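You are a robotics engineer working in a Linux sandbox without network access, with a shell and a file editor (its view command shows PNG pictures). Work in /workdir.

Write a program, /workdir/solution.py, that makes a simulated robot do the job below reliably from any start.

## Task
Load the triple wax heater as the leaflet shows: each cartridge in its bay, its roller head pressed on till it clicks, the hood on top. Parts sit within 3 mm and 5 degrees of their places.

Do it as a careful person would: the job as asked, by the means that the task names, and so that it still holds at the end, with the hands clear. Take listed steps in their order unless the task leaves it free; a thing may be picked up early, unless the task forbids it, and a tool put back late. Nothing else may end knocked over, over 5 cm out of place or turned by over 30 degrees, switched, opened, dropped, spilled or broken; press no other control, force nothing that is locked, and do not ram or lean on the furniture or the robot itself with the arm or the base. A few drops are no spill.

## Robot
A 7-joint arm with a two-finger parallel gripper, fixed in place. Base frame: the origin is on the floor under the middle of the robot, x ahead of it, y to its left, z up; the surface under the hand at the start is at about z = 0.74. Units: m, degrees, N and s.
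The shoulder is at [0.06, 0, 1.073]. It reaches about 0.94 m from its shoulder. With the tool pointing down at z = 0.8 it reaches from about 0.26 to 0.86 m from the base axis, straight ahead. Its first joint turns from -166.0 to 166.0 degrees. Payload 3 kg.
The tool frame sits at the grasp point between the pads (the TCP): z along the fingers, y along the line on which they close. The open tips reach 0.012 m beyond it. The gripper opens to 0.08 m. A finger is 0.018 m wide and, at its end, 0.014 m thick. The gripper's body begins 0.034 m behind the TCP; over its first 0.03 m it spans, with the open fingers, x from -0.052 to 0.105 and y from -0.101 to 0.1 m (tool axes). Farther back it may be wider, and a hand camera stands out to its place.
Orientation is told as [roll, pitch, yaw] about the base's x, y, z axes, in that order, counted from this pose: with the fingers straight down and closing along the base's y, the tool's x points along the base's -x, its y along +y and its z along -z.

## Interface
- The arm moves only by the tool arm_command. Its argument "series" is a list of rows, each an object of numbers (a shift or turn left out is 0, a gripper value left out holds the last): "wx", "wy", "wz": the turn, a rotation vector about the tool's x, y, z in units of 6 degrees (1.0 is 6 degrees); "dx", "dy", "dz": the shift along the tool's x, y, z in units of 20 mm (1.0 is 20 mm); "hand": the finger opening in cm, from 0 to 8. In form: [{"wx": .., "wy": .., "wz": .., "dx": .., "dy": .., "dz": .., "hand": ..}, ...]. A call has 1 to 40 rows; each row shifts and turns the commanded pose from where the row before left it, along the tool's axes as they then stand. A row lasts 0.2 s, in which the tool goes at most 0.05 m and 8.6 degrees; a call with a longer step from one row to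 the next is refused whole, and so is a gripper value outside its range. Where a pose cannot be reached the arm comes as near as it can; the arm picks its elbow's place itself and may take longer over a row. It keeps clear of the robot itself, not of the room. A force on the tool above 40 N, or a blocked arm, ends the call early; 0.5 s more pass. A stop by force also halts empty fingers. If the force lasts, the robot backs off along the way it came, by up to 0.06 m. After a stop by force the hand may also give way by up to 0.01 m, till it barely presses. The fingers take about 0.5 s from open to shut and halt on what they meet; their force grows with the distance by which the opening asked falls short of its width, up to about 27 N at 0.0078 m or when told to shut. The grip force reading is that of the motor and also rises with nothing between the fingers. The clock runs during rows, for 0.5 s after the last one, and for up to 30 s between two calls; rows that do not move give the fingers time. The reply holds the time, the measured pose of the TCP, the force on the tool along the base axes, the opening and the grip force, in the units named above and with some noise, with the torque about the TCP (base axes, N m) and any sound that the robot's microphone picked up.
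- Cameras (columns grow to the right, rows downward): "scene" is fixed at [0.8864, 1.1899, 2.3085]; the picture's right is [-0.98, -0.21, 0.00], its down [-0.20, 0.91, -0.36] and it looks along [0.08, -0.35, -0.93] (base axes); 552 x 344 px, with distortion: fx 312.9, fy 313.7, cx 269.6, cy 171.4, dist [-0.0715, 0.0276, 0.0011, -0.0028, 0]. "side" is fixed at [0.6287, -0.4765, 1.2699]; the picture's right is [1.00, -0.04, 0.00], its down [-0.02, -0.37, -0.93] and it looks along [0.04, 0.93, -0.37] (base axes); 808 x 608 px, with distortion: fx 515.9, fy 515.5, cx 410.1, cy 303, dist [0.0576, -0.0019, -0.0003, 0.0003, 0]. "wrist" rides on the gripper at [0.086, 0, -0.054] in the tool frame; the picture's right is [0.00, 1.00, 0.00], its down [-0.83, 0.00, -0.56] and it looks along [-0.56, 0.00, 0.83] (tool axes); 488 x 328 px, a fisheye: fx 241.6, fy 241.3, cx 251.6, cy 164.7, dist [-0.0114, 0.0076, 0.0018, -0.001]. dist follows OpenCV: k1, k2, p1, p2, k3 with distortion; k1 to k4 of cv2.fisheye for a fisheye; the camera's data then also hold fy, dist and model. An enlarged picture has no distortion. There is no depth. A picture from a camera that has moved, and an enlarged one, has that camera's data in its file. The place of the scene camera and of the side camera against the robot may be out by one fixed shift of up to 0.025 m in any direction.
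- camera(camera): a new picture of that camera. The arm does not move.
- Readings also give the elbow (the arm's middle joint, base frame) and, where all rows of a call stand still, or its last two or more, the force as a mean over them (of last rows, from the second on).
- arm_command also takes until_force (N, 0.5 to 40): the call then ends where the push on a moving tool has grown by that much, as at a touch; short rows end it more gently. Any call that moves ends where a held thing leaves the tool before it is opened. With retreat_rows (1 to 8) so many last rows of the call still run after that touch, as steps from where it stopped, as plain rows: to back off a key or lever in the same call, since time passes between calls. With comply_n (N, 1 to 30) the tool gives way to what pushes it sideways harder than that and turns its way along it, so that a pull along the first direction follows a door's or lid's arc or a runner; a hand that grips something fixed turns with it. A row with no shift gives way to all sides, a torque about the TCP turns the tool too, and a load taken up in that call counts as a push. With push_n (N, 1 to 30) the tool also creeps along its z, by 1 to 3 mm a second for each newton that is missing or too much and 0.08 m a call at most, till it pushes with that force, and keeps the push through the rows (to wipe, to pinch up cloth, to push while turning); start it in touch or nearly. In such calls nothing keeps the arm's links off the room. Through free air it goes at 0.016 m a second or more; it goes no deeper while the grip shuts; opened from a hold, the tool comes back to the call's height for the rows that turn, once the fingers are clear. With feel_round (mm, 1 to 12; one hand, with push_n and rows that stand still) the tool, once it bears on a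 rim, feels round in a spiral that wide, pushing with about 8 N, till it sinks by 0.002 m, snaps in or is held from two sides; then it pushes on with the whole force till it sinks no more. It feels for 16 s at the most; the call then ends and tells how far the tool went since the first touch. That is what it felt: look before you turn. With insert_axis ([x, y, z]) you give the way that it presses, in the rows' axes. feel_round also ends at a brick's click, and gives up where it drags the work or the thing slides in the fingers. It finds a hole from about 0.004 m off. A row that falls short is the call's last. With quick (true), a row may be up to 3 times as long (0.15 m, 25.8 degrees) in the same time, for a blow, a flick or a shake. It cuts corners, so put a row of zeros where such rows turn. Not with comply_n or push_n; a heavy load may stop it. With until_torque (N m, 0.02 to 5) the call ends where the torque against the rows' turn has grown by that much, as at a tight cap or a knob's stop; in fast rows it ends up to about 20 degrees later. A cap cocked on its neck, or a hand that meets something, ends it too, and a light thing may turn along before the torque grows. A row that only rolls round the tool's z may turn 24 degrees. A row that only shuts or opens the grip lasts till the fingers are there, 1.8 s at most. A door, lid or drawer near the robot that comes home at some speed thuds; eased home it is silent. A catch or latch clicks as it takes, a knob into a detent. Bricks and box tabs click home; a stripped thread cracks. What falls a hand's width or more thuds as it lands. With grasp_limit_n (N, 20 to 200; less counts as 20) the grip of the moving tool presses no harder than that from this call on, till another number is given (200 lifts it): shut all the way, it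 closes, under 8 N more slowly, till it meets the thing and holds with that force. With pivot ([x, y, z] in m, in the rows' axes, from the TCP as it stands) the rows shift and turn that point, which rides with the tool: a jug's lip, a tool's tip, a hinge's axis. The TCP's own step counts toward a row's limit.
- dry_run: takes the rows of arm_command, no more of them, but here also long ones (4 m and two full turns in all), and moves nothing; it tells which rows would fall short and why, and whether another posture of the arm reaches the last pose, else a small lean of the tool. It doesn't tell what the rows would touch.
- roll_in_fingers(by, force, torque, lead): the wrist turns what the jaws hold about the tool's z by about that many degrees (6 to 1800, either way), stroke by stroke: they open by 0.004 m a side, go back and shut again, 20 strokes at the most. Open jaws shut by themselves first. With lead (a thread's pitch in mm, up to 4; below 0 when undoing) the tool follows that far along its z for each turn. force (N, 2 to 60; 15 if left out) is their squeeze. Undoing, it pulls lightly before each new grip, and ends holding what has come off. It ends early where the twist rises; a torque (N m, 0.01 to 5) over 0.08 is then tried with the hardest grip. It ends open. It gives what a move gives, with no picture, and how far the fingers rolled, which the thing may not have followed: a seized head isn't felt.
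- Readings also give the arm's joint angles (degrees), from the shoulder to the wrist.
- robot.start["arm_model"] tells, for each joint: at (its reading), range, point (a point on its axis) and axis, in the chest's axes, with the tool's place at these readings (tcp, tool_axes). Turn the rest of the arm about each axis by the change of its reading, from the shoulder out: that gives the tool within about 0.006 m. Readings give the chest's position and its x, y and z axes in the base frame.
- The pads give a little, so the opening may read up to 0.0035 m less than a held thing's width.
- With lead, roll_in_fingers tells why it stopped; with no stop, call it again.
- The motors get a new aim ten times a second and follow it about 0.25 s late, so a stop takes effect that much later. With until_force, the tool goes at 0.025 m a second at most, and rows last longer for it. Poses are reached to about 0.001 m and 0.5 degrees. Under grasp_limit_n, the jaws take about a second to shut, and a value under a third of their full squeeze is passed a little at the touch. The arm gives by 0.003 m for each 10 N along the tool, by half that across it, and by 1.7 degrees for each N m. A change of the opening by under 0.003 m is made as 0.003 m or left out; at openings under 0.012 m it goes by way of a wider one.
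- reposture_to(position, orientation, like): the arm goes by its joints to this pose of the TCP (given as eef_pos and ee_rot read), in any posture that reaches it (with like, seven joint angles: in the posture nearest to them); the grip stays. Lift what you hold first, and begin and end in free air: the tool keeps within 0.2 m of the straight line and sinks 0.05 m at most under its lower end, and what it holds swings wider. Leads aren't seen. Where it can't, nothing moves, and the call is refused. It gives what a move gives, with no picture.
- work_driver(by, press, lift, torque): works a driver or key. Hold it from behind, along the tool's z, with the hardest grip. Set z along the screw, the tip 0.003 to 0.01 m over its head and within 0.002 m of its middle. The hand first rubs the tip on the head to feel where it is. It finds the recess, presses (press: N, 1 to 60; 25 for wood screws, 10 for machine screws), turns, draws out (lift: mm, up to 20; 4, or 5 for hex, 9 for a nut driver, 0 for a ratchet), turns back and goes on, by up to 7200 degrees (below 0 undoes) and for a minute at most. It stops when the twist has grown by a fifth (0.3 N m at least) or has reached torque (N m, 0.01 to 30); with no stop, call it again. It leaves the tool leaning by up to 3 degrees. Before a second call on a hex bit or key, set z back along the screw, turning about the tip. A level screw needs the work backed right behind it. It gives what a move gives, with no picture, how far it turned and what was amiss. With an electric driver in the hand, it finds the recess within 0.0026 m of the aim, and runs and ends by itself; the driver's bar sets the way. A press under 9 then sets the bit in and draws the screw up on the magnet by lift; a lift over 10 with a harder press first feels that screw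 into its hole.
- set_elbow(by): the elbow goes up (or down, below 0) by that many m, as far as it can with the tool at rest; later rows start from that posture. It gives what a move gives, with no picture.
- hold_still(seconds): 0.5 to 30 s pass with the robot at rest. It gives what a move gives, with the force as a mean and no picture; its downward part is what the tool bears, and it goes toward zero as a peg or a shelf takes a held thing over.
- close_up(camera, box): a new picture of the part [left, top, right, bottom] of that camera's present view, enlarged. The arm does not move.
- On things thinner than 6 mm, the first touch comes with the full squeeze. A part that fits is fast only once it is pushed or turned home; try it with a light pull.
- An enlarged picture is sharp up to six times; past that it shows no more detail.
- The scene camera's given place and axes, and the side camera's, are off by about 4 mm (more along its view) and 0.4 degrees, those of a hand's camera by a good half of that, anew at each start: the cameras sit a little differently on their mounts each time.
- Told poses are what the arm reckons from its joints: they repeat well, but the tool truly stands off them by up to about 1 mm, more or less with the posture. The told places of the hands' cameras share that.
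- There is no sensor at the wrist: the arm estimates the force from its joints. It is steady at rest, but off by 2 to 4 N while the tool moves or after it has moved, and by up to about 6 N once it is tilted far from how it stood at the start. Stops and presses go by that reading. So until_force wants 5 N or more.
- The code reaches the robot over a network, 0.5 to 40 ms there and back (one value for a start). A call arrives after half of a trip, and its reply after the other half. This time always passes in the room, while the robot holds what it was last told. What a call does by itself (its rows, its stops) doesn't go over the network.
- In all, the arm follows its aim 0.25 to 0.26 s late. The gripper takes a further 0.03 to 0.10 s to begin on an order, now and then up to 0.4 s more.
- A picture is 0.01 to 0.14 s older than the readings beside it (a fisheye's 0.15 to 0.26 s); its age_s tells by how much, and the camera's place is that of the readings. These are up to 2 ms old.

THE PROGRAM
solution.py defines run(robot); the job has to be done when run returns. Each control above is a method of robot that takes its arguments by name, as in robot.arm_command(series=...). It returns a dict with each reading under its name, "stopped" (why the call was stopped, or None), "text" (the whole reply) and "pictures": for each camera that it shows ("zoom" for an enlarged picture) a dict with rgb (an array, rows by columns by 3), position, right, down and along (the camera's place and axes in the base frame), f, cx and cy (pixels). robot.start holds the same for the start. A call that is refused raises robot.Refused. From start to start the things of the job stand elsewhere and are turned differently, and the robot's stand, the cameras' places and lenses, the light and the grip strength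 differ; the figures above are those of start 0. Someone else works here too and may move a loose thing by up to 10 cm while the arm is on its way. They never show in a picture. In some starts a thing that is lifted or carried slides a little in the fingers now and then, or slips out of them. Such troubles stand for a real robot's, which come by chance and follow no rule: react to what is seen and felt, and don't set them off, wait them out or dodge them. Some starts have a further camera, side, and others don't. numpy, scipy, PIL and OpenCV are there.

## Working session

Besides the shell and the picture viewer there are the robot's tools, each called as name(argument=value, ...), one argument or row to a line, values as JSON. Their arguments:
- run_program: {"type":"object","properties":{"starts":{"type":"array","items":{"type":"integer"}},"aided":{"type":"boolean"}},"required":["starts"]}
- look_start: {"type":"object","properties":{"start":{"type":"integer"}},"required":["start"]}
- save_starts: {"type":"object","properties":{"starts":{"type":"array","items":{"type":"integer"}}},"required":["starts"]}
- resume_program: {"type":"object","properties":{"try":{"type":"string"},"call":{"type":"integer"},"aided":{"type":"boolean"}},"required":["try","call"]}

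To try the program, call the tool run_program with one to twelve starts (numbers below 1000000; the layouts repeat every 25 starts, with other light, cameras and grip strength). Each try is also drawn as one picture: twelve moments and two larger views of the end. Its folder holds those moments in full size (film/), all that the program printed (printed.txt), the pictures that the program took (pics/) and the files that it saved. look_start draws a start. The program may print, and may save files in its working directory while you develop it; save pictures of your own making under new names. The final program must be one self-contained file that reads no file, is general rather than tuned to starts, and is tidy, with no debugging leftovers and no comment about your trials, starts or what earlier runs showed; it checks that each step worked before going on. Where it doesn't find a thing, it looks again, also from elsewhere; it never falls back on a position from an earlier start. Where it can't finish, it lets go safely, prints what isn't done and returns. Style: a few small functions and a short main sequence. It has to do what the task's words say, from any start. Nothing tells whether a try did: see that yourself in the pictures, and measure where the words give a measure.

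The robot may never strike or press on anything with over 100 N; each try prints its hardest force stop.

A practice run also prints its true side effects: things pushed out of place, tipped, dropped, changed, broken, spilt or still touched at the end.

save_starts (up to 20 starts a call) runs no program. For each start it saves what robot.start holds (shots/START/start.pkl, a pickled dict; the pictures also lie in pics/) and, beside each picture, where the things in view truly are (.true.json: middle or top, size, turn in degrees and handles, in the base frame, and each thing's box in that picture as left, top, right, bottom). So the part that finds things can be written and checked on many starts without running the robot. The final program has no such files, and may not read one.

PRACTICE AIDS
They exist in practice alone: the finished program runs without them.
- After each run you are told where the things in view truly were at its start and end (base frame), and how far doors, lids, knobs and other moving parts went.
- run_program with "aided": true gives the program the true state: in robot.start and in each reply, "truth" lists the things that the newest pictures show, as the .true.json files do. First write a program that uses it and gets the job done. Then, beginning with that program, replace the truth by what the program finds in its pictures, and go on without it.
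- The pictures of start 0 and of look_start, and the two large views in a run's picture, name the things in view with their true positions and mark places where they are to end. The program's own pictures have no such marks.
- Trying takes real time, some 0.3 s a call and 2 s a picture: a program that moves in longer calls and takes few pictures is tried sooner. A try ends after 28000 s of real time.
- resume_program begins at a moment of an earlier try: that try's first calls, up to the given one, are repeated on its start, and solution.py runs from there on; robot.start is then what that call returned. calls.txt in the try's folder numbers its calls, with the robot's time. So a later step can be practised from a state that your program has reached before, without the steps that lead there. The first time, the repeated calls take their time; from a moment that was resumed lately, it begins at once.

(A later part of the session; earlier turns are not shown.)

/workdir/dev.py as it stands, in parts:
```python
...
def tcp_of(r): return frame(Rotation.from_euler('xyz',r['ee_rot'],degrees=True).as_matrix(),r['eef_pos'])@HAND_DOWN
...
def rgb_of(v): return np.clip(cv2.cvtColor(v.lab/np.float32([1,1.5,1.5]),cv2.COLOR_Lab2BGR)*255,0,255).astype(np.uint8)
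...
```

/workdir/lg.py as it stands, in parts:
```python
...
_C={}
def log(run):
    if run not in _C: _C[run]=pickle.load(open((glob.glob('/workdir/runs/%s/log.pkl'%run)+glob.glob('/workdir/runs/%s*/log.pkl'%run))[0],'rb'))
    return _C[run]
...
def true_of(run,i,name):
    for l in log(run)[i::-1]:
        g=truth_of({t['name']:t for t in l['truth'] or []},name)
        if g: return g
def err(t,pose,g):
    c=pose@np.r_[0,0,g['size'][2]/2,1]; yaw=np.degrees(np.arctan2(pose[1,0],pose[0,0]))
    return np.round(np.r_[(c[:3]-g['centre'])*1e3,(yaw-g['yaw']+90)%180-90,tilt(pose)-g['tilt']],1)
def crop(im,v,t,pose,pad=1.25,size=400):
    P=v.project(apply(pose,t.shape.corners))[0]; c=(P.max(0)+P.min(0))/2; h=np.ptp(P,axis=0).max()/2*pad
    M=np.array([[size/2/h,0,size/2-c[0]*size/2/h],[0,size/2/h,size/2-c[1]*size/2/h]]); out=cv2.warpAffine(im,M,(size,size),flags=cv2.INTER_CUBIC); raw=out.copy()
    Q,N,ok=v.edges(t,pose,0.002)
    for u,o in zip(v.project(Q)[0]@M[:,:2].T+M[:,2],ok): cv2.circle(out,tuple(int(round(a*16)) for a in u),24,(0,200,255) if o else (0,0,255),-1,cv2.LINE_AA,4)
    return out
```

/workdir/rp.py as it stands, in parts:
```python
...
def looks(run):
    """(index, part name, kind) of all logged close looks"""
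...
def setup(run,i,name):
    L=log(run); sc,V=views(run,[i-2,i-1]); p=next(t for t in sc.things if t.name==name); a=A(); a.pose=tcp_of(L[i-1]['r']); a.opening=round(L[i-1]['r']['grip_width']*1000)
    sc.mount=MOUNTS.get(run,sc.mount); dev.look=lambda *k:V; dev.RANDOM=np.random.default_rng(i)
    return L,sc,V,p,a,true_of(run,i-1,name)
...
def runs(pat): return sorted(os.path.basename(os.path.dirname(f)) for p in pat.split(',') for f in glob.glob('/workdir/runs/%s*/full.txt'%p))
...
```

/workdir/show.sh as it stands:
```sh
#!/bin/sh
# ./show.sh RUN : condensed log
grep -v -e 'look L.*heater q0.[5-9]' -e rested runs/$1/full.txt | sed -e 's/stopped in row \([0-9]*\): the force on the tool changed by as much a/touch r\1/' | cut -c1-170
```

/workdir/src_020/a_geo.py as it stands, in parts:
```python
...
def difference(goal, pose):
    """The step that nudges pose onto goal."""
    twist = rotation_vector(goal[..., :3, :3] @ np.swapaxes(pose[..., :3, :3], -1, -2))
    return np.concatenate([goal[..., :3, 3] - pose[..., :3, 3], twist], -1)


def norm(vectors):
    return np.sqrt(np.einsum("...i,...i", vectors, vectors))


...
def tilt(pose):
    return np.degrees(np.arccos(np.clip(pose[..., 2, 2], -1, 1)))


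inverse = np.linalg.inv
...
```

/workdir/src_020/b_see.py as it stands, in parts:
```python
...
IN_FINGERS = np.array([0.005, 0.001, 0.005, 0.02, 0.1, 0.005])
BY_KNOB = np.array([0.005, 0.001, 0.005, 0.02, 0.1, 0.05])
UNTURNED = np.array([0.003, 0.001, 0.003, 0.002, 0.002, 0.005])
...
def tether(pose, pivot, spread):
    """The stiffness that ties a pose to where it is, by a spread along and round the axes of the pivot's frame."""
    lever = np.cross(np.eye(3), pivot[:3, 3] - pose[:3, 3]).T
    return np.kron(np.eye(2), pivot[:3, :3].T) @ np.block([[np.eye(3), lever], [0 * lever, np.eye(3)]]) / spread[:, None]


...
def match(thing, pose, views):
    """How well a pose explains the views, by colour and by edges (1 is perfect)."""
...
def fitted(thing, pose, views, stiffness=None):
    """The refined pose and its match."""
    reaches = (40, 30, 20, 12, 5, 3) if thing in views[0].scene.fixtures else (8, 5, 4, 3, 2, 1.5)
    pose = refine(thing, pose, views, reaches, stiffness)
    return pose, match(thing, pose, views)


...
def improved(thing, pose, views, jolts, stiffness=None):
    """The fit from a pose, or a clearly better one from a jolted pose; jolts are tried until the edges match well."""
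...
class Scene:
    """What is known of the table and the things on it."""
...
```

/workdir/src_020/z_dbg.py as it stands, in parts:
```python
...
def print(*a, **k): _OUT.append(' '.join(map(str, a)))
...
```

run_program(
  starts=[70,74,75,76,77,78,79,81],
  aided=true,
)

```text
start 70: the program ran to its end; ended at 1059 s after 618 calls; force stops 0; side effects: none; picture: runs/020_start70/film.png
truly, at the start (base frame, m): triple wax heater middle [0.361, 0.542, 0.782], turned 47.0 degrees; honey wax cartridge middle [0.236, 0.647, 0.752], turned -157.0 degrees; rose wax cartridge middle [0.399, 0.767, 0.752], turned 140.0 degrees; aloe wax cartridge middle [0.098, 0.79, 0.794], turned 41.0 degrees; clear hood middle [0.725, 0.353, 0.797], turned 132.0 degrees; wide roller head middle [0.642, 0.232, 0.752], turned -40.0 degrees; narrow roller head middle [0.529, 0.391, 0.761], turned 97.0 degrees; medium roller head middle [0.556, 0.315, 0.751], turned -171.0 degrees; roller head board middle [0.633, 0.385, 0.744], turned -45.0 degrees
truly, at the end (base frame, m): triple wax heater middle [0.361, 0.543, 0.782], turned 47.0 degrees; honey wax cartridge middle [0.317, 0.494, 0.809], turned 47.0 degrees; rose wax cartridge middle [0.361, 0.543, 0.809], turned 47.0 degrees; aloe wax cartridge middle [0.407, 0.591, 0.809], turned 47.0 degrees; clear hood middle [0.362, 0.543, 0.866], turned -133.0 degrees; wide roller head middle [0.317, 0.494, 0.871], turned -133.0 degrees; narrow roller head middle [0.362, 0.543, 0.871], turned -133.0 degrees; medium roller head middle [0.407, 0.591, 0.87], turned 47.0 degrees; cartridge board middle [0.236, 0.767, 0.752], turned -45.0 degrees; wax heater leaflet middle [0.687, 0.673, 0.873], turned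 -31.0 degrees; roller head board middle [0.633, 0.385, 0.744], turned -45.0 degrees
Looking again: the rose cartridge slipped out of the fingers.
Looking again: the rose cartridge has been slid aside.
Looking again: the rose cartridge has been slid aside.
Looking again: the rose cartridge has been slid aside.
Looking again: the rose cartridge has been slid aside.
Looking again: the rose cartridge has been slid aside.
Looking again: the rose cartridge slipped out of the fingers.
The heater is loaded. real 2223 cpu 238 rss 993

start 74: the program ran to its end; ended at 584 s after 337 calls; force stops 0; side effects: none; picture: runs/020_start74/film.png
truly, at the start (base frame, m): triple wax heater middle [0.438, 0.59, 0.782], turned -173.0 degrees; honey wax cartridge middle [0.275, 0.698, 0.794], turned -39.0 degrees; rose wax cartridge middle [0.333, 0.742, 0.803], turned -45.0 degrees; aloe wax cartridge middle [0.172, 0.796, 0.794], turned -7.0 degrees; clear hood middle [0.721, 0.402, 0.797], turned 146.0 degrees; wide roller head middle [0.687, 0.3, 0.76], turned 163.0 degrees; narrow roller head middle [0.57, 0.471, 0.761], turned 9.0 degrees; medium roller head middle [0.559, 0.382, 0.755], turned 20.0 degrees; cartridge board middle [0.272, 0.803, 0.752], turned -45.0 degrees
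truly, at the end (base frame, m): triple wax heater middle [0.438, 0.59, 0.782], turned -173.0 degrees; honey wax cartridge middle [0.504, 0.598, 0.809], turned -173.0 degrees; rose wax cartridge middle [0.438, 0.59, 0.809], turned -173.0 degrees; aloe wax cartridge middle [0.372, 0.582, 0.809], turned -173.0 degrees; clear hood middle [0.438, 0.59, 0.866], turned 7.0 degrees; wide roller head middle [0.504, 0.599, 0.871], turned -173.0 degrees; narrow roller head middle [0.438, 0.59, 0.871], turned 7.0 degrees; medium roller head middle [0.372, 0.582, 0.87], turned 7.0 degrees; wax heater leaflet middle [0.727, 0.748, 0.873], turned -54.0 degrees; cartridge board middle [0.272, 0.803, 0.752], turned -45.0 degrees; roller head board middle [0.668, 0.421, 0.744], turned -45.0 degrees
The heater is loaded. real 1407 cpu 143 rss 459

start 75: the program ran to its end; ended at 678 s after 390 calls; force stops 0; side effects: none; picture: runs/020_start75/film.png
truly, at the start (base frame, m): triple wax heater middle [0.414, 0.416, 0.782], turned -37.0 degrees; honey wax cartridge middle [0.272, 0.661, 0.803], turned -45.0 degrees; rose wax cartridge middle [0.192, 0.577, 0.752], turned -59.0 degrees; aloe wax cartridge middle [0.09, 0.796, 0.752], turned 34.0 degrees; clear hood middle [0.789, 0.278, 0.797], turned 2.0 degrees; wide roller head middle [0.639, 0.166, 0.751], turned 142.0 degrees; narrow roller head middle [0.537, 0.28, 0.757], turned -163.0 degrees; medium roller head middle [0.59, 0.347, 0.76], turned -30.0 degrees
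truly, at the end (base frame, m): triple wax heater middle [0.414, 0.416, 0.782], turned -37.0 degrees; honey wax cartridge middle [0.361, 0.457, 0.809], turned -37.0 degrees; rose wax cartridge middle [0.414, 0.416, 0.809], turned 143.0 degrees; aloe wax cartridge middle [0.467, 0.376, 0.809], turned -37.0 degrees; clear hood middle [0.415, 0.416, 0.866], turned 143.0 degrees; wide roller head middle [0.361, 0.457, 0.87], turned 143.0 degrees; narrow roller head middle [0.414, 0.416, 0.87], turned -38.0 degrees; medium roller head middle [0.467, 0.376, 0.87], turned -37.0 degrees; wax heater leaflet middle [0.636, 0.62, 0.873], turned -50.0 degrees; cartridge board middle [0.272, 0.661, 0.752], turned -45.0 degrees; roller head board middle [0.668, 0.279, 0.744], turned -45.0 degrees
The heater is loaded. real 1594 cpu 154 rss 479

start 76: the program ran to its end; ended at 1335 s after 786 calls; force stops 0; side effects: none; picture: runs/020_start76/film.png
truly, at the start (base frame, m): triple wax heater middle [0.417, 0.488, 0.782], turned -45.0 degrees; honey wax cartridge middle [0.245, 0.655, 0.794], turned -168.0 degrees; rose wax cartridge middle [0.402, 0.755, 0.752], turned 123.0 degrees; aloe wax cartridge middle [0.128, 0.716, 0.752], turned 134.0 degrees; clear hood middle [0.697, 0.378, 0.797], turned -45.0 degrees; wide roller head middle [0.671, 0.219, 0.757], turned -167.0 degrees; narrow roller head middle [0.522, 0.355, 0.755], turned 30.0 degrees; medium roller head middle [0.559, 0.317, 0.755], turned -81.0 degrees
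truly, at the end (base frame, m): triple wax heater middle [0.417, 0.488, 0.782], turned -45.0 degrees; honey wax cartridge middle [0.371, 0.535, 0.809], turned 135.0 degrees; rose wax cartridge middle [0.417, 0.489, 0.809], turned -45.0 degrees; aloe wax cartridge middle [0.463, 0.441, 0.809], turned 135.0 degrees; clear hood middle [0.417, 0.488, 0.866], turned -45.0 degrees; wide roller head middle [0.371, 0.535, 0.871], turned -45.0 degrees; narrow roller head middle [0.417, 0.489, 0.871], turned 135.0 degrees; medium roller head middle [0.463, 0.441, 0.87], turned -45.0 degrees; wax heater leaflet middle [0.665, 0.719, 0.873], turned -45.0 degrees; cartridge board middle [0.272, 0.732, 0.752], turned -45.0 degrees; roller head board middle [0.668, 0.35, 0.744], turned -45.0 degrees
Looking again: the honey cartridge slipped out of the fingers.
Looking again: the rose cartridge slipped out of the fingers.
Looking again: the aloe cartridge slipped out of the fingers.
Looking again: the aloe cartridge has been slid aside.
Looking again: the aloe cartridge has been slid aside.
Looking again: the narrow head slipped out of the fingers.
Looking again: the narrow head slipped out of the fingers.
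Looking again: the hood does not come up as planned.
Looking again: the wide head has been slid aside.
Looking again: the hood slipped out of the fingers.
The heater is loaded. real 2748 cpu 316 rss 947

start 77: the program ran to its end; ended at 624 s after 352 calls; force stops 0; side effects: none; picture: runs/020_start77/film.png
truly, at the start (base frame, m): triple wax heater middle [0.575, 0.111, 0.782], turned -117.0 degrees; honey wax cartridge middle [0.61, 0.375, 0.803], turned -90.0 degrees; rose wax cartridge middle [0.538, 0.346, 0.794], turned -63.0 degrees; aloe wax cartridge middle [0.502, 0.45, 0.752], turned 110.0 degrees; clear hood middle [0.659, -0.277, 0.797], turned -88.0 degrees; wide roller head middle [0.544, -0.287, 0.76], turned -80.0 degrees; narrow roller head middle [0.592, -0.057, 0.761], turned -100.0 degrees; medium roller head middle [0.544, -0.162, 0.76], turned -166.0 degrees; roller head board middle [0.62, -0.175, 0.744], turned -90.0 degrees
truly, at the end (base frame, m): triple wax heater middle [0.575, 0.111, 0.782], turned -117.0 degrees; honey wax cartridge middle [0.606, 0.17, 0.809], turned -117.0 degrees; rose wax cartridge middle [0.575, 0.112, 0.809], turned -117.0 degrees; aloe wax cartridge middle [0.545, 0.052, 0.809], turned 62.0 degrees; clear hood middle [0.575, 0.112, 0.866], turned -117.0 degrees; wide roller head middle [0.606, 0.17, 0.87], turned -117.0 degrees; narrow roller head middle [0.575, 0.112, 0.87], turned 63.0 degrees; medium roller head middle [0.545, 0.052, 0.87], turned -118.0 degrees; wax heater leaflet middle [0.873, 0.094, 0.873], turned -88.0 degrees; cartridge board middle [0.61, 0.375, 0.752], turned -90.0 degrees; roller head board middle [0.62, -0.175, 0.744], turned -90.0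 degrees
Looking again: the wide head is not as expected.
The heater is loaded. real 1452 cpu 153 rss 473

start 78: the program ran to its end; ended at 542 s after 317 calls; force stops 0; side effects: none; picture: runs/020_start78/film.png
truly, at the start (base frame, m): triple wax heater middle [0.335, 0.556, 0.782], turned -32.0 degrees; honey wax cartridge middle [0.202, 0.803, 0.803], turned -45.0 degrees; rose wax cartridge middle [0.161, 0.67, 0.768], turned 50.0 degrees; aloe wax cartridge middle [0.123, 0.78, 0.794], turned 124.0 degrees; clear hood middle [0.715, 0.427, 0.797], turned -103.0 degrees; wide roller head middle [0.626, 0.294, 0.76], turned -91.0 degrees; narrow roller head middle [0.487, 0.385, 0.755], turned 39.0 degrees; medium roller head middle [0.551, 0.364, 0.76], turned 52.0 degrees
truly, at the end (base frame, m): triple wax heater middle [0.335, 0.556, 0.782], turned -32.0 degrees; honey wax cartridge middle [0.279, 0.591, 0.809], turned -32.0 degrees; rose wax cartridge middle [0.336, 0.556, 0.809], turned 148.0 degrees; aloe wax cartridge middle [0.391, 0.521, 0.809], turned 148.0 degrees; clear hood middle [0.336, 0.556, 0.866], turned 148.0 degrees; wide roller head middle [0.279, 0.591, 0.871], turned -32.0 degrees; narrow roller head middle [0.336, 0.556, 0.87], turned 148.0 degrees; medium roller head middle [0.391, 0.521, 0.871], turned 148.0 degrees; wax heater leaflet middle [0.561, 0.798, 0.873], turned -47.0 degrees; cartridge board middle [0.202, 0.803, 0.752], turned -45.0 degrees; roller head board middle [0.598, 0.421, 0.744], turned -45.0 degrees
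The heater is loaded. real 1300 cpu 136 rss 466

start 79: the program ran to its end; ended at 622 s after 360 calls; force stops 1, the hardest at 40 N; side effects: none; picture: runs/020_start79/film.png
truly, at the start (base frame, m): triple wax heater middle [0.309, 0.517, 0.782], turned -41.0 degrees; honey wax cartridge middle [0.133, 0.632, 0.752], turned -15.0 degrees; rose wax cartridge middle [0.227, 0.706, 0.803], turned -45.0 degrees; aloe wax cartridge middle [0.035, 0.781, 0.794], turned 96.0 degrees; clear hood middle [0.688, 0.387, 0.792], turned -58.0 degrees; wide roller head middle [0.564, 0.278, 0.76], turned -132.0 degrees; narrow roller head middle [0.44, 0.379, 0.757], turned -149.0 degrees; medium roller head middle [0.492, 0.316, 0.754], turned 105.0 degrees; roller head board middle [0.562, 0.385, 0.744], turned -45.0 degrees
truly, at the end (base frame, m): triple wax heater middle [0.309, 0.517, 0.782], turned -41.0 degrees; honey wax cartridge middle [0.259, 0.561, 0.809], turned 139.0 degrees; rose wax cartridge middle [0.309, 0.518, 0.809], turned -41.0 degrees; aloe wax cartridge middle [0.359, 0.475, 0.809], turned 139.0 degrees; clear hood middle [0.309, 0.517, 0.866], turned 140.0 degrees; wide roller head middle [0.259, 0.561, 0.87], turned -40.0 degrees; narrow roller head middle [0.309, 0.518, 0.871], turned -41.0 degrees; medium roller head middle [0.359, 0.475, 0.87], turned -40.0 degrees; wax heater leaflet middle [0.582, 0.722, 0.873], turned -44.0 degrees; roller head board middle [0.562, 0.385, 0.744], turned -45.0 degrees; cartridge board middle [0.166, 0.767, 0.752], turned -45.0 degrees
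The heater is loaded. real 1454 cpu 137 rss 477

start 81: the program ran to its end; ended at 1580 s after 882 calls; force stops 1, the hardest at 40 N; side effects: none; picture: runs/020_start81/film.png
truly, at the start (base frame, m): triple wax heater middle [0.573, -0.024, 0.782], turned -38.0 degrees; honey wax cartridge middle [0.61, 0.275, 0.803], turned -90.0 degrees; rose wax cartridge middle [0.637, 0.157, 0.803], turned -146.0 degrees; aloe wax cartridge middle [0.527, 0.393, 0.794], turned -4.0 degrees; clear hood middle [0.66, -0.275, 0.797], turned -90.0 degrees; wide roller head middle [0.548, -0.386, 0.76], turned -163.0 degrees; narrow roller head middle [0.572, -0.189, 0.766], turned -90.0 degrees; medium roller head middle [0.589, -0.251, 0.76], turned -114.0 degrees; roller head board middle [0.62, -0.275, 0.744], turned -90.0 degrees
truly, at the end (base frame, m): triple wax heater middle [0.574, -0.022, 0.782], turned -38.0 degrees; honey wax cartridge middle [0.523, 0.02, 0.809], turned 142.0 degrees; rose wax cartridge middle [0.316, -0.215, 0.752], turned 176.0 degrees; aloe wax cartridge middle [0.627, -0.063, 0.809], turned -38.0 degrees; clear hood middle [0.44, -0.3, 0.788], turned -100.0 degrees; wide roller head middle [0.523, 0.02, 0.871], turned -39.0 degrees; narrow roller head middle [0.575, -0.022, 0.772], turned 141.0 degrees; medium roller head middle [0.627, -0.063, 0.871], turned -38.0 degrees; roller head board middle [0.62, -0.275, 0.744], turned -90.0 degrees
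Looking again: the rose cartridge does not come up as planned.
Looking again: the rose cartridge does not come up as planned.
Looking again: the narrow head is not as expected.
Looking again: the hood slipped out of the fingers.
Looking again: the medium head slipped out of the fingers.
Looking again: the medium head slipped out of the fingers.
Looking again: there is no way to take the narrow head.
Looking again: not all that is needed is in sight.
Looking again: not all that is needed is in sight.
Looking again: there is no way to take the narrow head.
Looking again: there is no way to take the narrow head.
Looking again: there is no way to take the narrow head.
Looking again: not all that is needed is in sight.
DEV CAP; left: ['hood', 'narrow head'] real 3195 cpu 397 rss 960
```

```bash
cd /workdir && ./show.sh 020_start81 | grep -v '^         ' | head -120
```

```text
[  84] elbow [7.4, 17.8, -52.3, 96.2, 15.0, 73.3, 60.0] -> [-6.7, 13.9, -35.4, 96.5, 8.8, 72.3, 64.4] None
[  92] survey #62 mount [-0.1  0.2 -4.6 -0.1  0.1 -0.1]
[ 120]    look L34 #67 honey cartridge q0.79 0.81 d0.5mm 0.5deg err(-0.4 -0.5 -0.1 y0.4 t0.1)
[ 120] TAKE #67 honey cartridge t0 c1.0 w25/45 l3>3 SEAT q [ 19.  24.   9. 111.  -9.  48. -57.]
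[ 131]    holds 25 41.3
[ 139]    look L36 #76 honey cartridge q0.77 0.89 d1.9mm 1.4deg err(0.3 -0.7 -1.3 y-0.5 t0.6)
[ 142]    look L38 #79 honey cartridge q0.73 0.90 d0.8mm 0.3deg err(0.2 -0.9 -1.3 y-0.5 t-0.7)
[ 144]   #81 [] stopped in row 34: the force on the tool changed by as much  [-3.0, -1.1, 0.7]
[ 151]    push -> -1.4
[ 151]    let go #81 off [-2.3 -0.5 -1.4] [-0.1 -0.2  0. ] [-3.0, -1.1, 0.7]
[ 154]    seat L40 honey cartridge True q0.73 0.83 dz 0.9 click False
[ 154] SEATED honey cartridge
[ 160]    look L42 #89 rose cartridge q0.77 0.91 d0.7mm 0.2deg err(-0.3 -0.5 -0.0 y-0.0 t0.0)
[ 160] TAKE #89 rose cartridge t0 c1.0 w25/45 l3>3 SEAT q [ 10.  21.   5. 114.  -4.  48. -16.]
[ 170]    holds 25 42.7
[ 176]    look L44 #98 rose cartridge q0.81 0.89 d1.3mm 1.4deg err(-0.0 -0.4 -1.3 y-0.4 t1.2)
[ 179]    look L46 #101 rose cartridge q0.82 0.88 d2.6mm 5.6deg err(1.7 -2.2 -0.0 y-0.4 t4.8)
[ 182]    look L48 #104 rose cartridge q0.82 0.86 d1.3mm 0.4deg err(1.9 -1.9 -2.0 y0.1 t-3.4)
[ 185]   #106 [] stopped in row 12: the force on the tool changed by as much  [-1.7, -0.5, 2.3]
[ 188]    push -> 62.5
[ 205]   #108 [] touch r9 [-1.2, -1.1, 2.9]
[ 207]    push -> 56.5
[ 207]    let go #108 off [-13.1   0.7  56.6] [ 1.9 -1.6 -0.7] [-1.2, -1.1, 2.9]
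[ 210]    seat L50 rose cartridge False q0.80 0.60 dz 40.5 click False
[ 214]   #116 [] stopped in row 33: the force on the tool changed by as much  [-2.4, -0.3, 5.3]
[ 222]    PRESS -> 14.7
[ 224]   #120 [] stopped in row 34: the force on the tool changed by as much  [-1.3, -0.5, 3.3]
[ 233]    PRESS -> 14.2
[ 233] NOT HOME rose cartridge
[ 236]    look L52 #126 rose cartridge q0.79 0.73 d33.0mm 11.2deg err(-23.7 17.2 3.9 y-0.5 t-59.8)
[ 241]    look L54 #130 rose cartridge q0.72 0.75 d12.6mm 12.7deg err(-29.0 26.0 11.3 y-0.4 t-64.9)
[ 241] TAKE #130 rose cartridge t6 c1.1 w25/45 l7>3 SEAT q [  4.  -1.  -5. 138.  -5.  39.  42.]
Looking again: the rose cartridge does not come up as planned.
[ 287] survey #161 mount [-0.1  0.2 -4.6 -0.1  0.1 -0.1]
[ 297]    look L64 #166 rose cartridge q0.85 0.76 d2.9mm 7.2deg err(2.8 1.1 0.4 y35.0 t8.2)
[ 297] TAKE #166 rose cartridge t79 c3.2 w25/45 l64>15 SEAT q [-20.  51.   7.  68.  21. 119.  18.]
[ 304]   #170 [] touch r2 [-3.1, -5.3, 0.6]
Looking again: the rose cartridge does not come up as planned.
[ 345] survey #198 mount [-0.1  0.2 -4.6 -0.1  0.1 -0.1]
[ 353]    look L74 #203 rose cartridge q0.84 0.93 d1.1mm 1.0deg err(0.6 0.0 -0.3 y-0.9 t-0.8)
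[ 353] TAKE #203 rose cartridge t70 c2.4 w25/45 l61>9 SEAT q [ -34.   52.   29.   71.    9.  115. -145.]
[ 363]    holds 25 42.1
[ 374]    look L76 #213 rose cartridge q0.78 0.88 d1.4mm 0.1deg err(-0.7 -0.8 -1.3 y-0.1 t-0.7)
[ 378]    look L78 #216 rose cartridge q0.81 0.88 d3.1mm 5.5deg err(1.9 -2.1 -0.7 y0.0 t4.5)
[ 381]    look L80 #219 rose cartridge q0.77 0.87 d2.1mm 1.1deg err(1.6 -1.6 1.1 y1.2 t-3.3)
[ 384]   #221 [] stopped in row 10: the force on the tool changed by as much  [-1.8, -1.1, 1.4]
[ 387]    push -> 67.0
[ 404]   #223 [] stopped in row 8: the force on the tool passed its limit at  [-0.2, -1.3, 3.5]
[ 406]    push -> 62.2
[ 407]   #225 [] touch r2 [-0.2, 1.2, -0.7]
[ 408]    look L82 #227 rose cartridge q0.81 0.87 d4.0mm 8.0deg err(1.9 -1.4 -0.7 y0.1 t-4.5)
[ 412]    look L84 #230 rose cartridge q0.82 0.86 d1.1mm 1.1deg err(2.1 -1.8 -1.3 y0.3 t-3.0)
[ 416]   #232 [] stopped in row 11: the force on the tool changed by as much  [-1.7, -1.7, 1.1]
[ 418]    push -> 65.0
[ 436]   #234 [] touch r9 [-1.6, -4.0, 2.3]
[ 438]    push -> 58.4
[ 438]    let go #234 off [-15.1  -2.2  58.5] [ 2.5 -0.2  0.9] [-1.6, -4.0, 2.3]
[ 440]    seat L86 rose cartridge False q0.80 0.69 dz 38.7 click False
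[ 444]   #242 [] stopped in row 34: the force on the tool changed by as much  [0.4, -0.8, 0.8]
[ 454]    PRESS -> 15.0
[ 455]   #246 [] stopped in row 33: the force on the tool changed by as much  [-0.3, -1.1, 3.2]
[ 464]    PRESS -> 14.3
[ 464] NOT HOME rose cartridge
[ 467]    look L88 #252 rose cartridge q0.77 0.75 d33.5mm 8.3deg err(-29.6 17.2 1.4 y-0.5 t-52.7)
[ 481]    look L90 #257 rose cartridge q0.63 0.70 d12.2mm 23.3deg err(-26.6 13.2 -9.8 y2.1 t-40.4)
[ 486]    look L92 #261 rose cartridge q0.83 0.70 d36.7mm 10.1deg err(2.1 -6.6 2.2 y3.8 t-31.0)
[ 491]    look L94 #265 rose cartridge q0.82 0.75 d3.4mm 4.8deg err(4.6 -8.2 4.1 y4.9 t-26.4)
[ 491] TAKE #265 rose cartridge t35 c1.5 w25/45 l32>3 SEAT q [  -5.    1.    4.  139.  -45.   32. -106.]
[ 502]    holds 25 42.4
[ 506]    look L96 #274 rose cartridge q0.70 0.75 d11.1mm 5.2deg err(13.9 -13.2 -4.8 y68.7 t-87.8)
[ 510]    look L98 #277 rose cartridge q0.75 0.72 d4.5mm 9.4deg err(10.4 -10.0 -8.6 y36.3 t-88.6)
[ 514]    look L100 #280 rose cartridge q0.73 0.74 d1.8mm 1.8deg err(12.8 -11.6 -5.0 y-79.4 t-87.1)
[ 517]    look L102 #283 rose cartridge q0.73 0.75 d1.2mm 0.9deg err(13.6 -11.3 -3.5 y-86.5 t-89.1)
[ 520]   #285 [] touch r9 [-1.0, -1.5, 2.3]
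[ 522]    push -> 72.1
[ 539]   #287 [] stopped in row 13: the force on the tool changed by as much  [0.6, -1.5, 4.2]
[ 542]    push -> 54.4
[ 542]    let go #287 off [-22.9  -6.2  54.6] [-1.   1.  -2.5] [0.6, -1.5, 4.2]
[ 545]    seat L104 rose cartridge False q0.17 0.56 dz -13.5 click False
[ 559]    PRESS -> -12.0
[ 570]    PRESS -> -12.9
[ 570] NOT HOME rose cartridge
[ 578]    look L106 #305 aloe cartridge q0.79 0.93 d1.7mm 0.7deg err(0.7 -0.1 -0.0 y0.2 t0.0)
[ 578] TAKE #305 aloe cartridge t0 c0.9 w25/45 l3>3 SEAT q [  22.   25.   19.  112.   -9.   47. -131.]
[ 589]    holds 25 41.9
[ 595]    look L108 #314 aloe cartridge q0.78 0.91 d1.2mm 1.3deg err(-0.2 -0.1 0.3 y-0.5 t1.2)
[ 598]    look L110 #317 aloe cartridge q0.78 0.91 d0.4mm 0.2deg err(-0.5 -0.2 -0.5 y-0.4 t-0.7)
[ 607]    push -> -0.2
[ 607]    let go #319 off [ 0.1  0.6 -0.2] [-0.  -0.4 -0.1] [-9.4, 2.2, 23.8]
[ 611]    seat L112 rose cartridge False q0.16 0.38 dz -2.1 click False
[ 626]    PRESS -> -13.6
[ 637]    PRESS -> -12.9
[ 637] NOT HOME rose cartridge
[ 637]    seat L114 aloe cartridge True q0.79 0.87 dz 1.2 click False
[ 637] SEATED aloe cartridge
[ 637]    seat L116 rose cartridge True q0.12 0.61 dz -17.1 click False
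[ 637] SEATED rose cartridge
[ 657]    look L118 #343 narrow head q0.85 0.75 d2.8mm 1.3deg err(0.5 0.1 0.5 y0.0 t0.0)
[ 657] TAKE #343 narrow head t0 c12.1 w54/63 l45>42 t3 [0.68 0.06] q [-13.  19.  -7. 133. 134.  23.  32.]
[ 669]    holds 53 41.7
[ 685]    look L120 #353 narrow head q0.84 0.86 d2.2mm 0.3deg err(0.2 -1.2 2.2 y0.5 t0.1)
[ 688]   #355 [] touch r3 [-0.5, -0.9, 3.3]
[ 690]    let go #355 off [-0.  -0.3  1.9] [-0.1 -0.1 -0.1] [-0.5, -0.9, 3.3]
[ 700]    look L122 #362 narrow head q0.80 0.77 d0.7mm 0.0deg err(-0.7 0.0 0.5 y0.0 t0.0)
[ 700] TAKE #362 narrow head t0 c3.0 w24/44 l9>9 SEAT q [ 0. 38.  6. 98. -3. 53.  7.]
[ 711]    holds 24 41.8
[ 715]    look L124 #371 narrow head q0.73 0.86 d1.8mm 3.5deg err(-0.9 -0.2 -0.3 y-0.4 t-0.3)
[ 720]    look L126 #374 narrow head q0.74 0.87 d0.6mm 0.1deg err(-1.1 -0.0 -0.0 y0.3 t0.3)
[ 728]    push -> -13.5
[ 728]    let go #376 off [  0.3   0.1 -13.4] [ 0.1  0.3 -0.2] [-0.3, -1.9, 1.5]
[ 731]    seat L128 narrow head True q0.25 0.55 dz -21.3 click False
[ 740]    PRESS -> -14.4
[ 747]    PRESS -> -14.7
[ 747] NOT HOME narrow head
[ 751]    look L130 #394 narrow head q0.11 0.60 d30.1mm 18.7deg err(-15.4 13.2 107.2 y2.4 t18.7)
Looking again: the narrow head is not as expected.
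[ 791] survey #420 mount [-0.1  0.2 -4.6 -0.1  0.1 -0.1]
[ 820] survey #444 mount [-0.1  0.2 -4.6 -0.1  0.1 -0.1]
[ 832]    look L148 #449 hood q0.78 0.88 d1.9mm 0.7deg err(-0.1 -0.2 -1.0 y-0.0 t0.0)
[ 832] TAKE #449 hood t0 c8.1 w20/40 l3>3 t0 [ 0.44 -0.3 ] q [-20.  29.  -6. 102.   4.  50.  17.]
```

View /workdir/runs/020_start81/film.png

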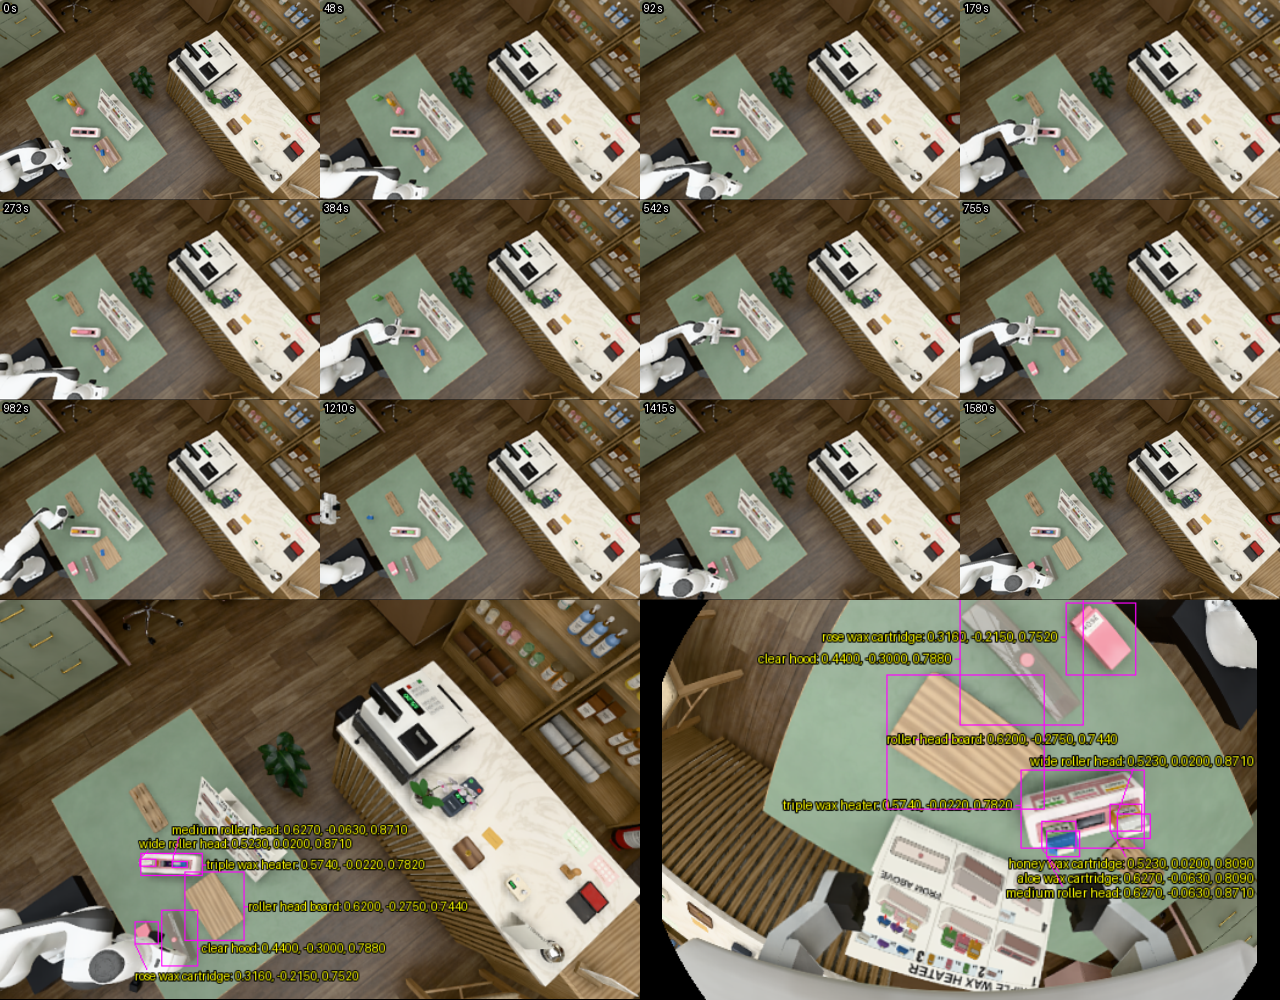

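```bash
cd /workdir && cat > t25.py <<'E'
from rp import *
import rp
def truepose(p,pose,g):
    return None
run=sys.argv[1]; name=sys.argv[2]; T=[]
for i in eval(sys.argv[3]):
    L,sc,V,p,a,g=setup(run,i,name)
    hand=a.pose; pose0=hand@inverse(L[i-1]['held'][1]) if L[i-1]['held'] else p.pose
    nxt=L[i]['held'] if i<len(L) else None
    pose1=hand@inverse(nxt[1]) if nxt else L[i]['poses'][name]
    for pose in (pose0,pose1):
        print(i,err(p,pose,g),np.round(match(p,pose,V),2),'true tilt',g['tilt'])
        T.append(crop(rgb_of(V[1]),V[1],p,pose,size=480))
T=T+[T[0]*0]*(-len(T)%3); cv2.imwrite('v/a.png',np.vstack([np.hstack(T[k:k+3]) for k in range(0,len(T),3)]))
E
python3 t25.py 020_start81 "rose cartridge" "[44,46,48]"
```

```text
44 [-0.2 -0.  -0.1 -0.4  0.2] [0.79 0.83] true tilt 0
44 [-0.  -0.4 -1.3 -0.4  1.2] [0.81 0.89] true tilt 0
46 [-0.3 -0.5 -0.7 -0.4 -0.8] [0.83 0.84] true tilt 1
46 [ 1.7 -2.2 -0.  -0.4  4.8] [0.82 0.88] true tilt 1
48 [ 2.4 -2.1 -0.8  0.1 -3.7] [0.81 0.85] true tilt 4
48 [  1.7  -1.4 -21.4   0.2  -4. ] [0.75 0.4 ] true tilt 4
```

View /workdir/v/a.png

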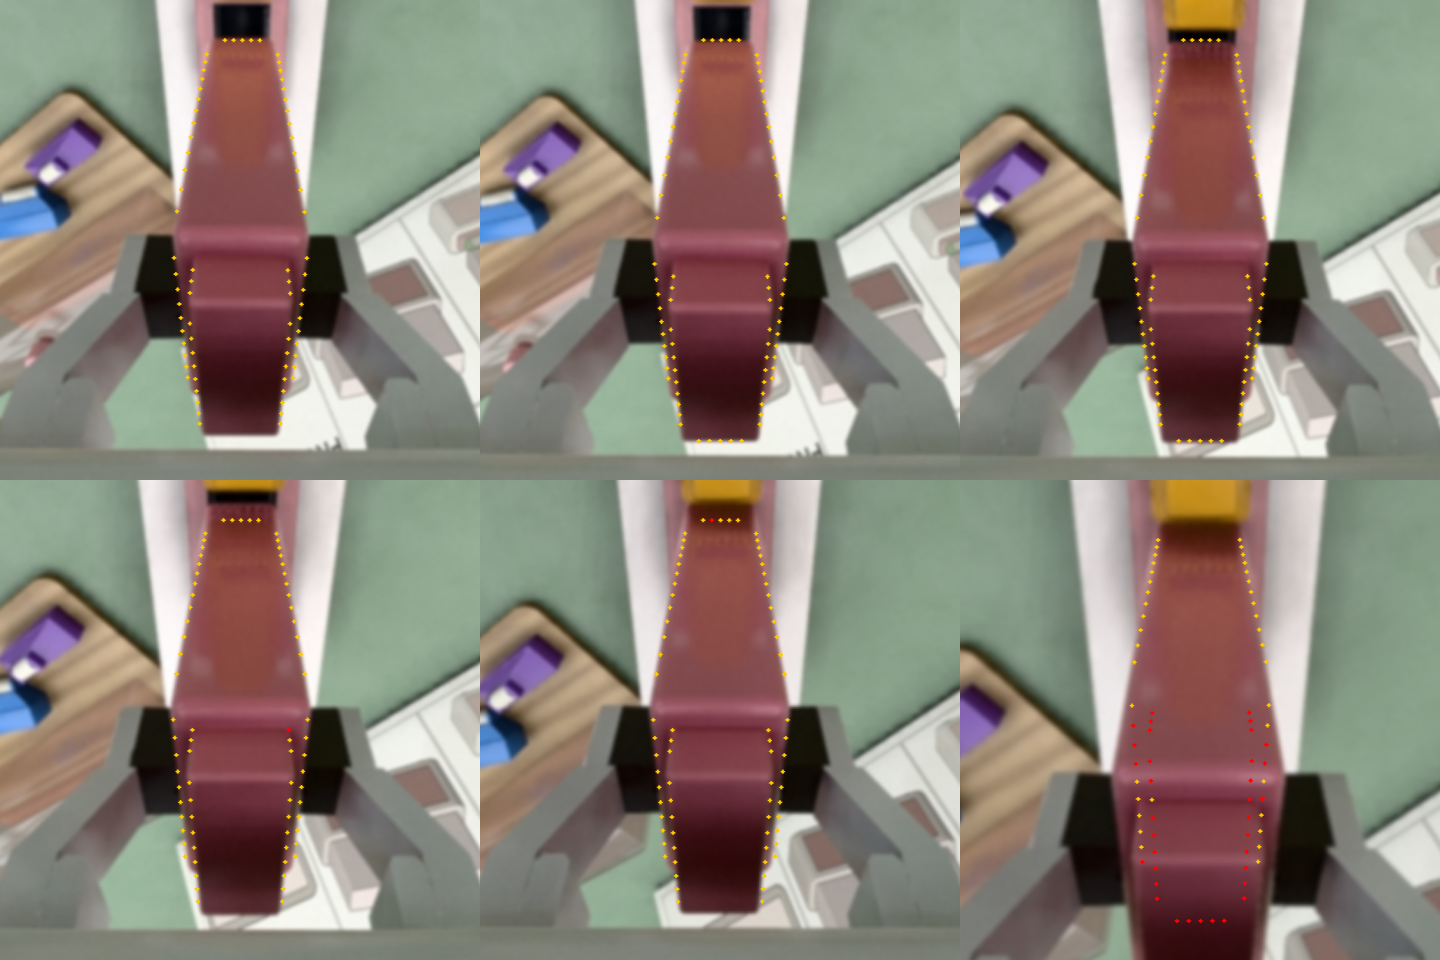

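```bash
cd /workdir && cat > t26.py <<'E'
# true in-hand changes between consecutive held looks
from rp import *
def inhand(run,i,name):
    L=log(run); l=L[i-1]; g=true_of(run,i-1,name); H=tcp_of(l['r']); c=(np.array(g['centre'])-H[:3,3])@H[:3,:3]
    return c*1e3,g,H
import lg
for run in runs(sys.argv[1]):
    J=looks(run); prev=None; out=[]
    for _,i,name,kind in J:
        if kind!='held': prev=None; continue
        c,g,H=inhand(run,i,name); L=log(run); p=next(t for t in Scene().things if t.name==name)
        exp=(inverse(L[i-1]['held'][1])@np.r_[0,0,g['size'][2]/2,1])[:3]*1e3
        if prev is None:
            if norm(c-exp)>2.5: out.append('%s L%d FIRST %s t%+.0f'%(name,i,np.round(c-exp,1),g['tilt']-tilt(H@inverse(L[i-1]['held'][1]))))
        elif norm(c-prev)>1.2: out.append('%s L%d %s'%(name,i,np.round(c-prev,1)))
        prev=c
    print(run,sum(j[3]=='held' for j in J)); [print('    ',o) for o in out]
    if run==runs(sys.argv[1])[0]: print(g)
    lg._C.clear()
E
python3 t26.py 018,019,020
```

```text
018_start50 23
     hood L114 [-0.5  0.2 -1.2]
{'name': 'clear hood', 'centre': [0.414, 0.417, 0.879], 'size': [0.216, 0.05, 0.096], 'yaw': 143.0, 'tilt': 1, 'foot_top_z': [0.83, 0.928]}
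018_start55 26
     rose cartridge L128 FIRST [ 7.1 -1.8 22.3] t+1
     rose cartridge L130 [-1.2  0.6 -0. ]
     hood L199 [1.  0.8 0.6]
018_start58 22
     wide head L87 FIRST [-2.5 -0.7  2.6] t+7
     hood L101 FIRST [ 0.5  0.2 -2.6] t+2
     hood L109 FIRST [-0.6  0.2 -3.4] t+1
018_start59 17
     hood L91 [-0.7 -1.   0.9]
018_start61 21
018_start62 23
     wide head L101 FIRST [-9.   0.   0.3] t+3
     narrow head L109 FIRST [1.9 0.5 7.1] t+10
     medium head L139 FIRST [-0.9  0.7  4.7] t+1
018_start65 14
019_start65 19
     aloe cartridge L46 [ 0.3 -1.3  0.9]
019_start67 19
     rose cartridge L39 [ 0.9 -0.5 -1.2]
     hood L149 [-1.2  0.3  0.2]
019_start68 18
019_start69 22
     honey cartridge L29 FIRST [ 3.8 -1.1 -4.3] t+1
     rose cartridge L37 FIRST [ 1.6 -1.1 -2.8] t+1
     aloe cartridge L45 FIRST [ 4.2  0.1 -4.5] t-0
     aloe cartridge L49 FIRST [ 2.1 -0.3 -2.2] t+1
     aloe cartridge L51 [ 0.   0.2 -1.4]
     wide head L59 FIRST [ 2.2  0.6 -3.2] t-1
     narrow head L87 FIRST [ 2.1  0.6 -1.7] t-1
     narrow head L91 FIRST [ 1.7 -1.1 -2.2] t-1
     hood L115 FIRST [ 4.4 -0.8 -4.8] t+1
019_start70 11
     honey cartridge L34 [ 0.1  1.  -0.7]
     rose cartridge L48 FIRST [-1.4  0.3 22.6] t+1
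019_start72 22
     wide head L96 FIRST [-9.9 -1.1 12.8] t+154
     medium head L119 FIRST [-1.5 -0.1  2.6] t-1
     medium head L127 FIRST [-1.2  0.9  7.4] t+1
     hood L155 FIRST [0.7 0.2 3.8] t+1
019_start73 22
     hood L178 FIRST [0.3 0.3 3.2] t+1
019_start74 17
     wide head L57 FIRST [-2.6  0.7 -0.2] t+1
     medium head L67 FIRST [ 1.7 -0.2  2.4] t-1
020_start70 21
020_start74 20
     rose cartridge L43 FIRST [ 0.8 -0.4 19.8] t-0
     wide head L63 FIRST [-1.7  0.   1.9] t+0
     wide head L71 FIRST [-0.3  0.6  8. ] t+2
020_start75 23
     rose cartridge L51 [ 0.3 -0.1  1.2]
     narrow head L99 [ 1.4  0.3 -0. ]
020_start76 26
     aloe cartridge L122 FIRST [ 0.2  0.  18.2] t-0
     narrow head L141 FIRST [-11.4   0.4   7.8] t+9
     narrow head L154 [-0.4 -0.6 -1.1]
     hood L226 FIRST [ 1.4  1.8 -2. ] t+2
020_start77 19
     rose cartridge L47 [-0.1  0.6  1.1]
     hood L117 [ 0.6 -0.5  1.1]
020_start78 20
020_start79 21
020_start81 28
     rose cartridge L82 [ 4.6 -0.7 -1. ]
     rose cartridge L96 FIRST [-9.2 -3.2  0.4] t+93
     rose cartridge L102 [-0.7  1.2 -0.1]
```

```bash
cd /workdir && cat > t27.py <<'E'
from rp import *
import lg
cv2.setNumThreads(1)
UNT=np.array([0.008,0.001,0.008,0.004,0.004,0.005])
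def f(job):
    run,i,name,kind=job
    if run not in lg._C: lg._C.clear()
    L,sc,V,p,a,g=setup(run,i,name); hand=a.pose; P=hand@inverse(L[i-1]['held'][1]); p.pose=P
    F=dict(prior=(P,match(p,P,V)),turned=improved(p,P,V,25,tether(P,hand,BY_KNOB if name=='hood' else IN_FINGERS)),near=fitted(p,P,V,tether(P,hand,BY_KNOB if name=='hood' else IN_FINGERS)),
           unt0=fitted(p,P,V,tether(P,hand,UNTURNED)),unt=improved(p,P,V,15,tether(P,hand,UNT)))
    return job,{k:(err(p,v[0],g),v[1],np.degrees(norm(difference(v[0],P)[3:]))) for k,v in F.items()},g['tilt']
if __name__=='__main__':
    jobs=[]
    for r in runs(sys.argv[1]): jobs+=[j for j in looks(r) if j[3]=='held']; lg._C.clear()
    with Pool(2) as P: R=P.map(f,jobs,chunksize=8)
    pickle.dump(R,open('fits/held.pkl','wb')); print(len(R))
E
time python3 t27.py 018,019,020
```

```text
474
real	7m30.547s
user	13m37.884s
sys	0m55.279s
```

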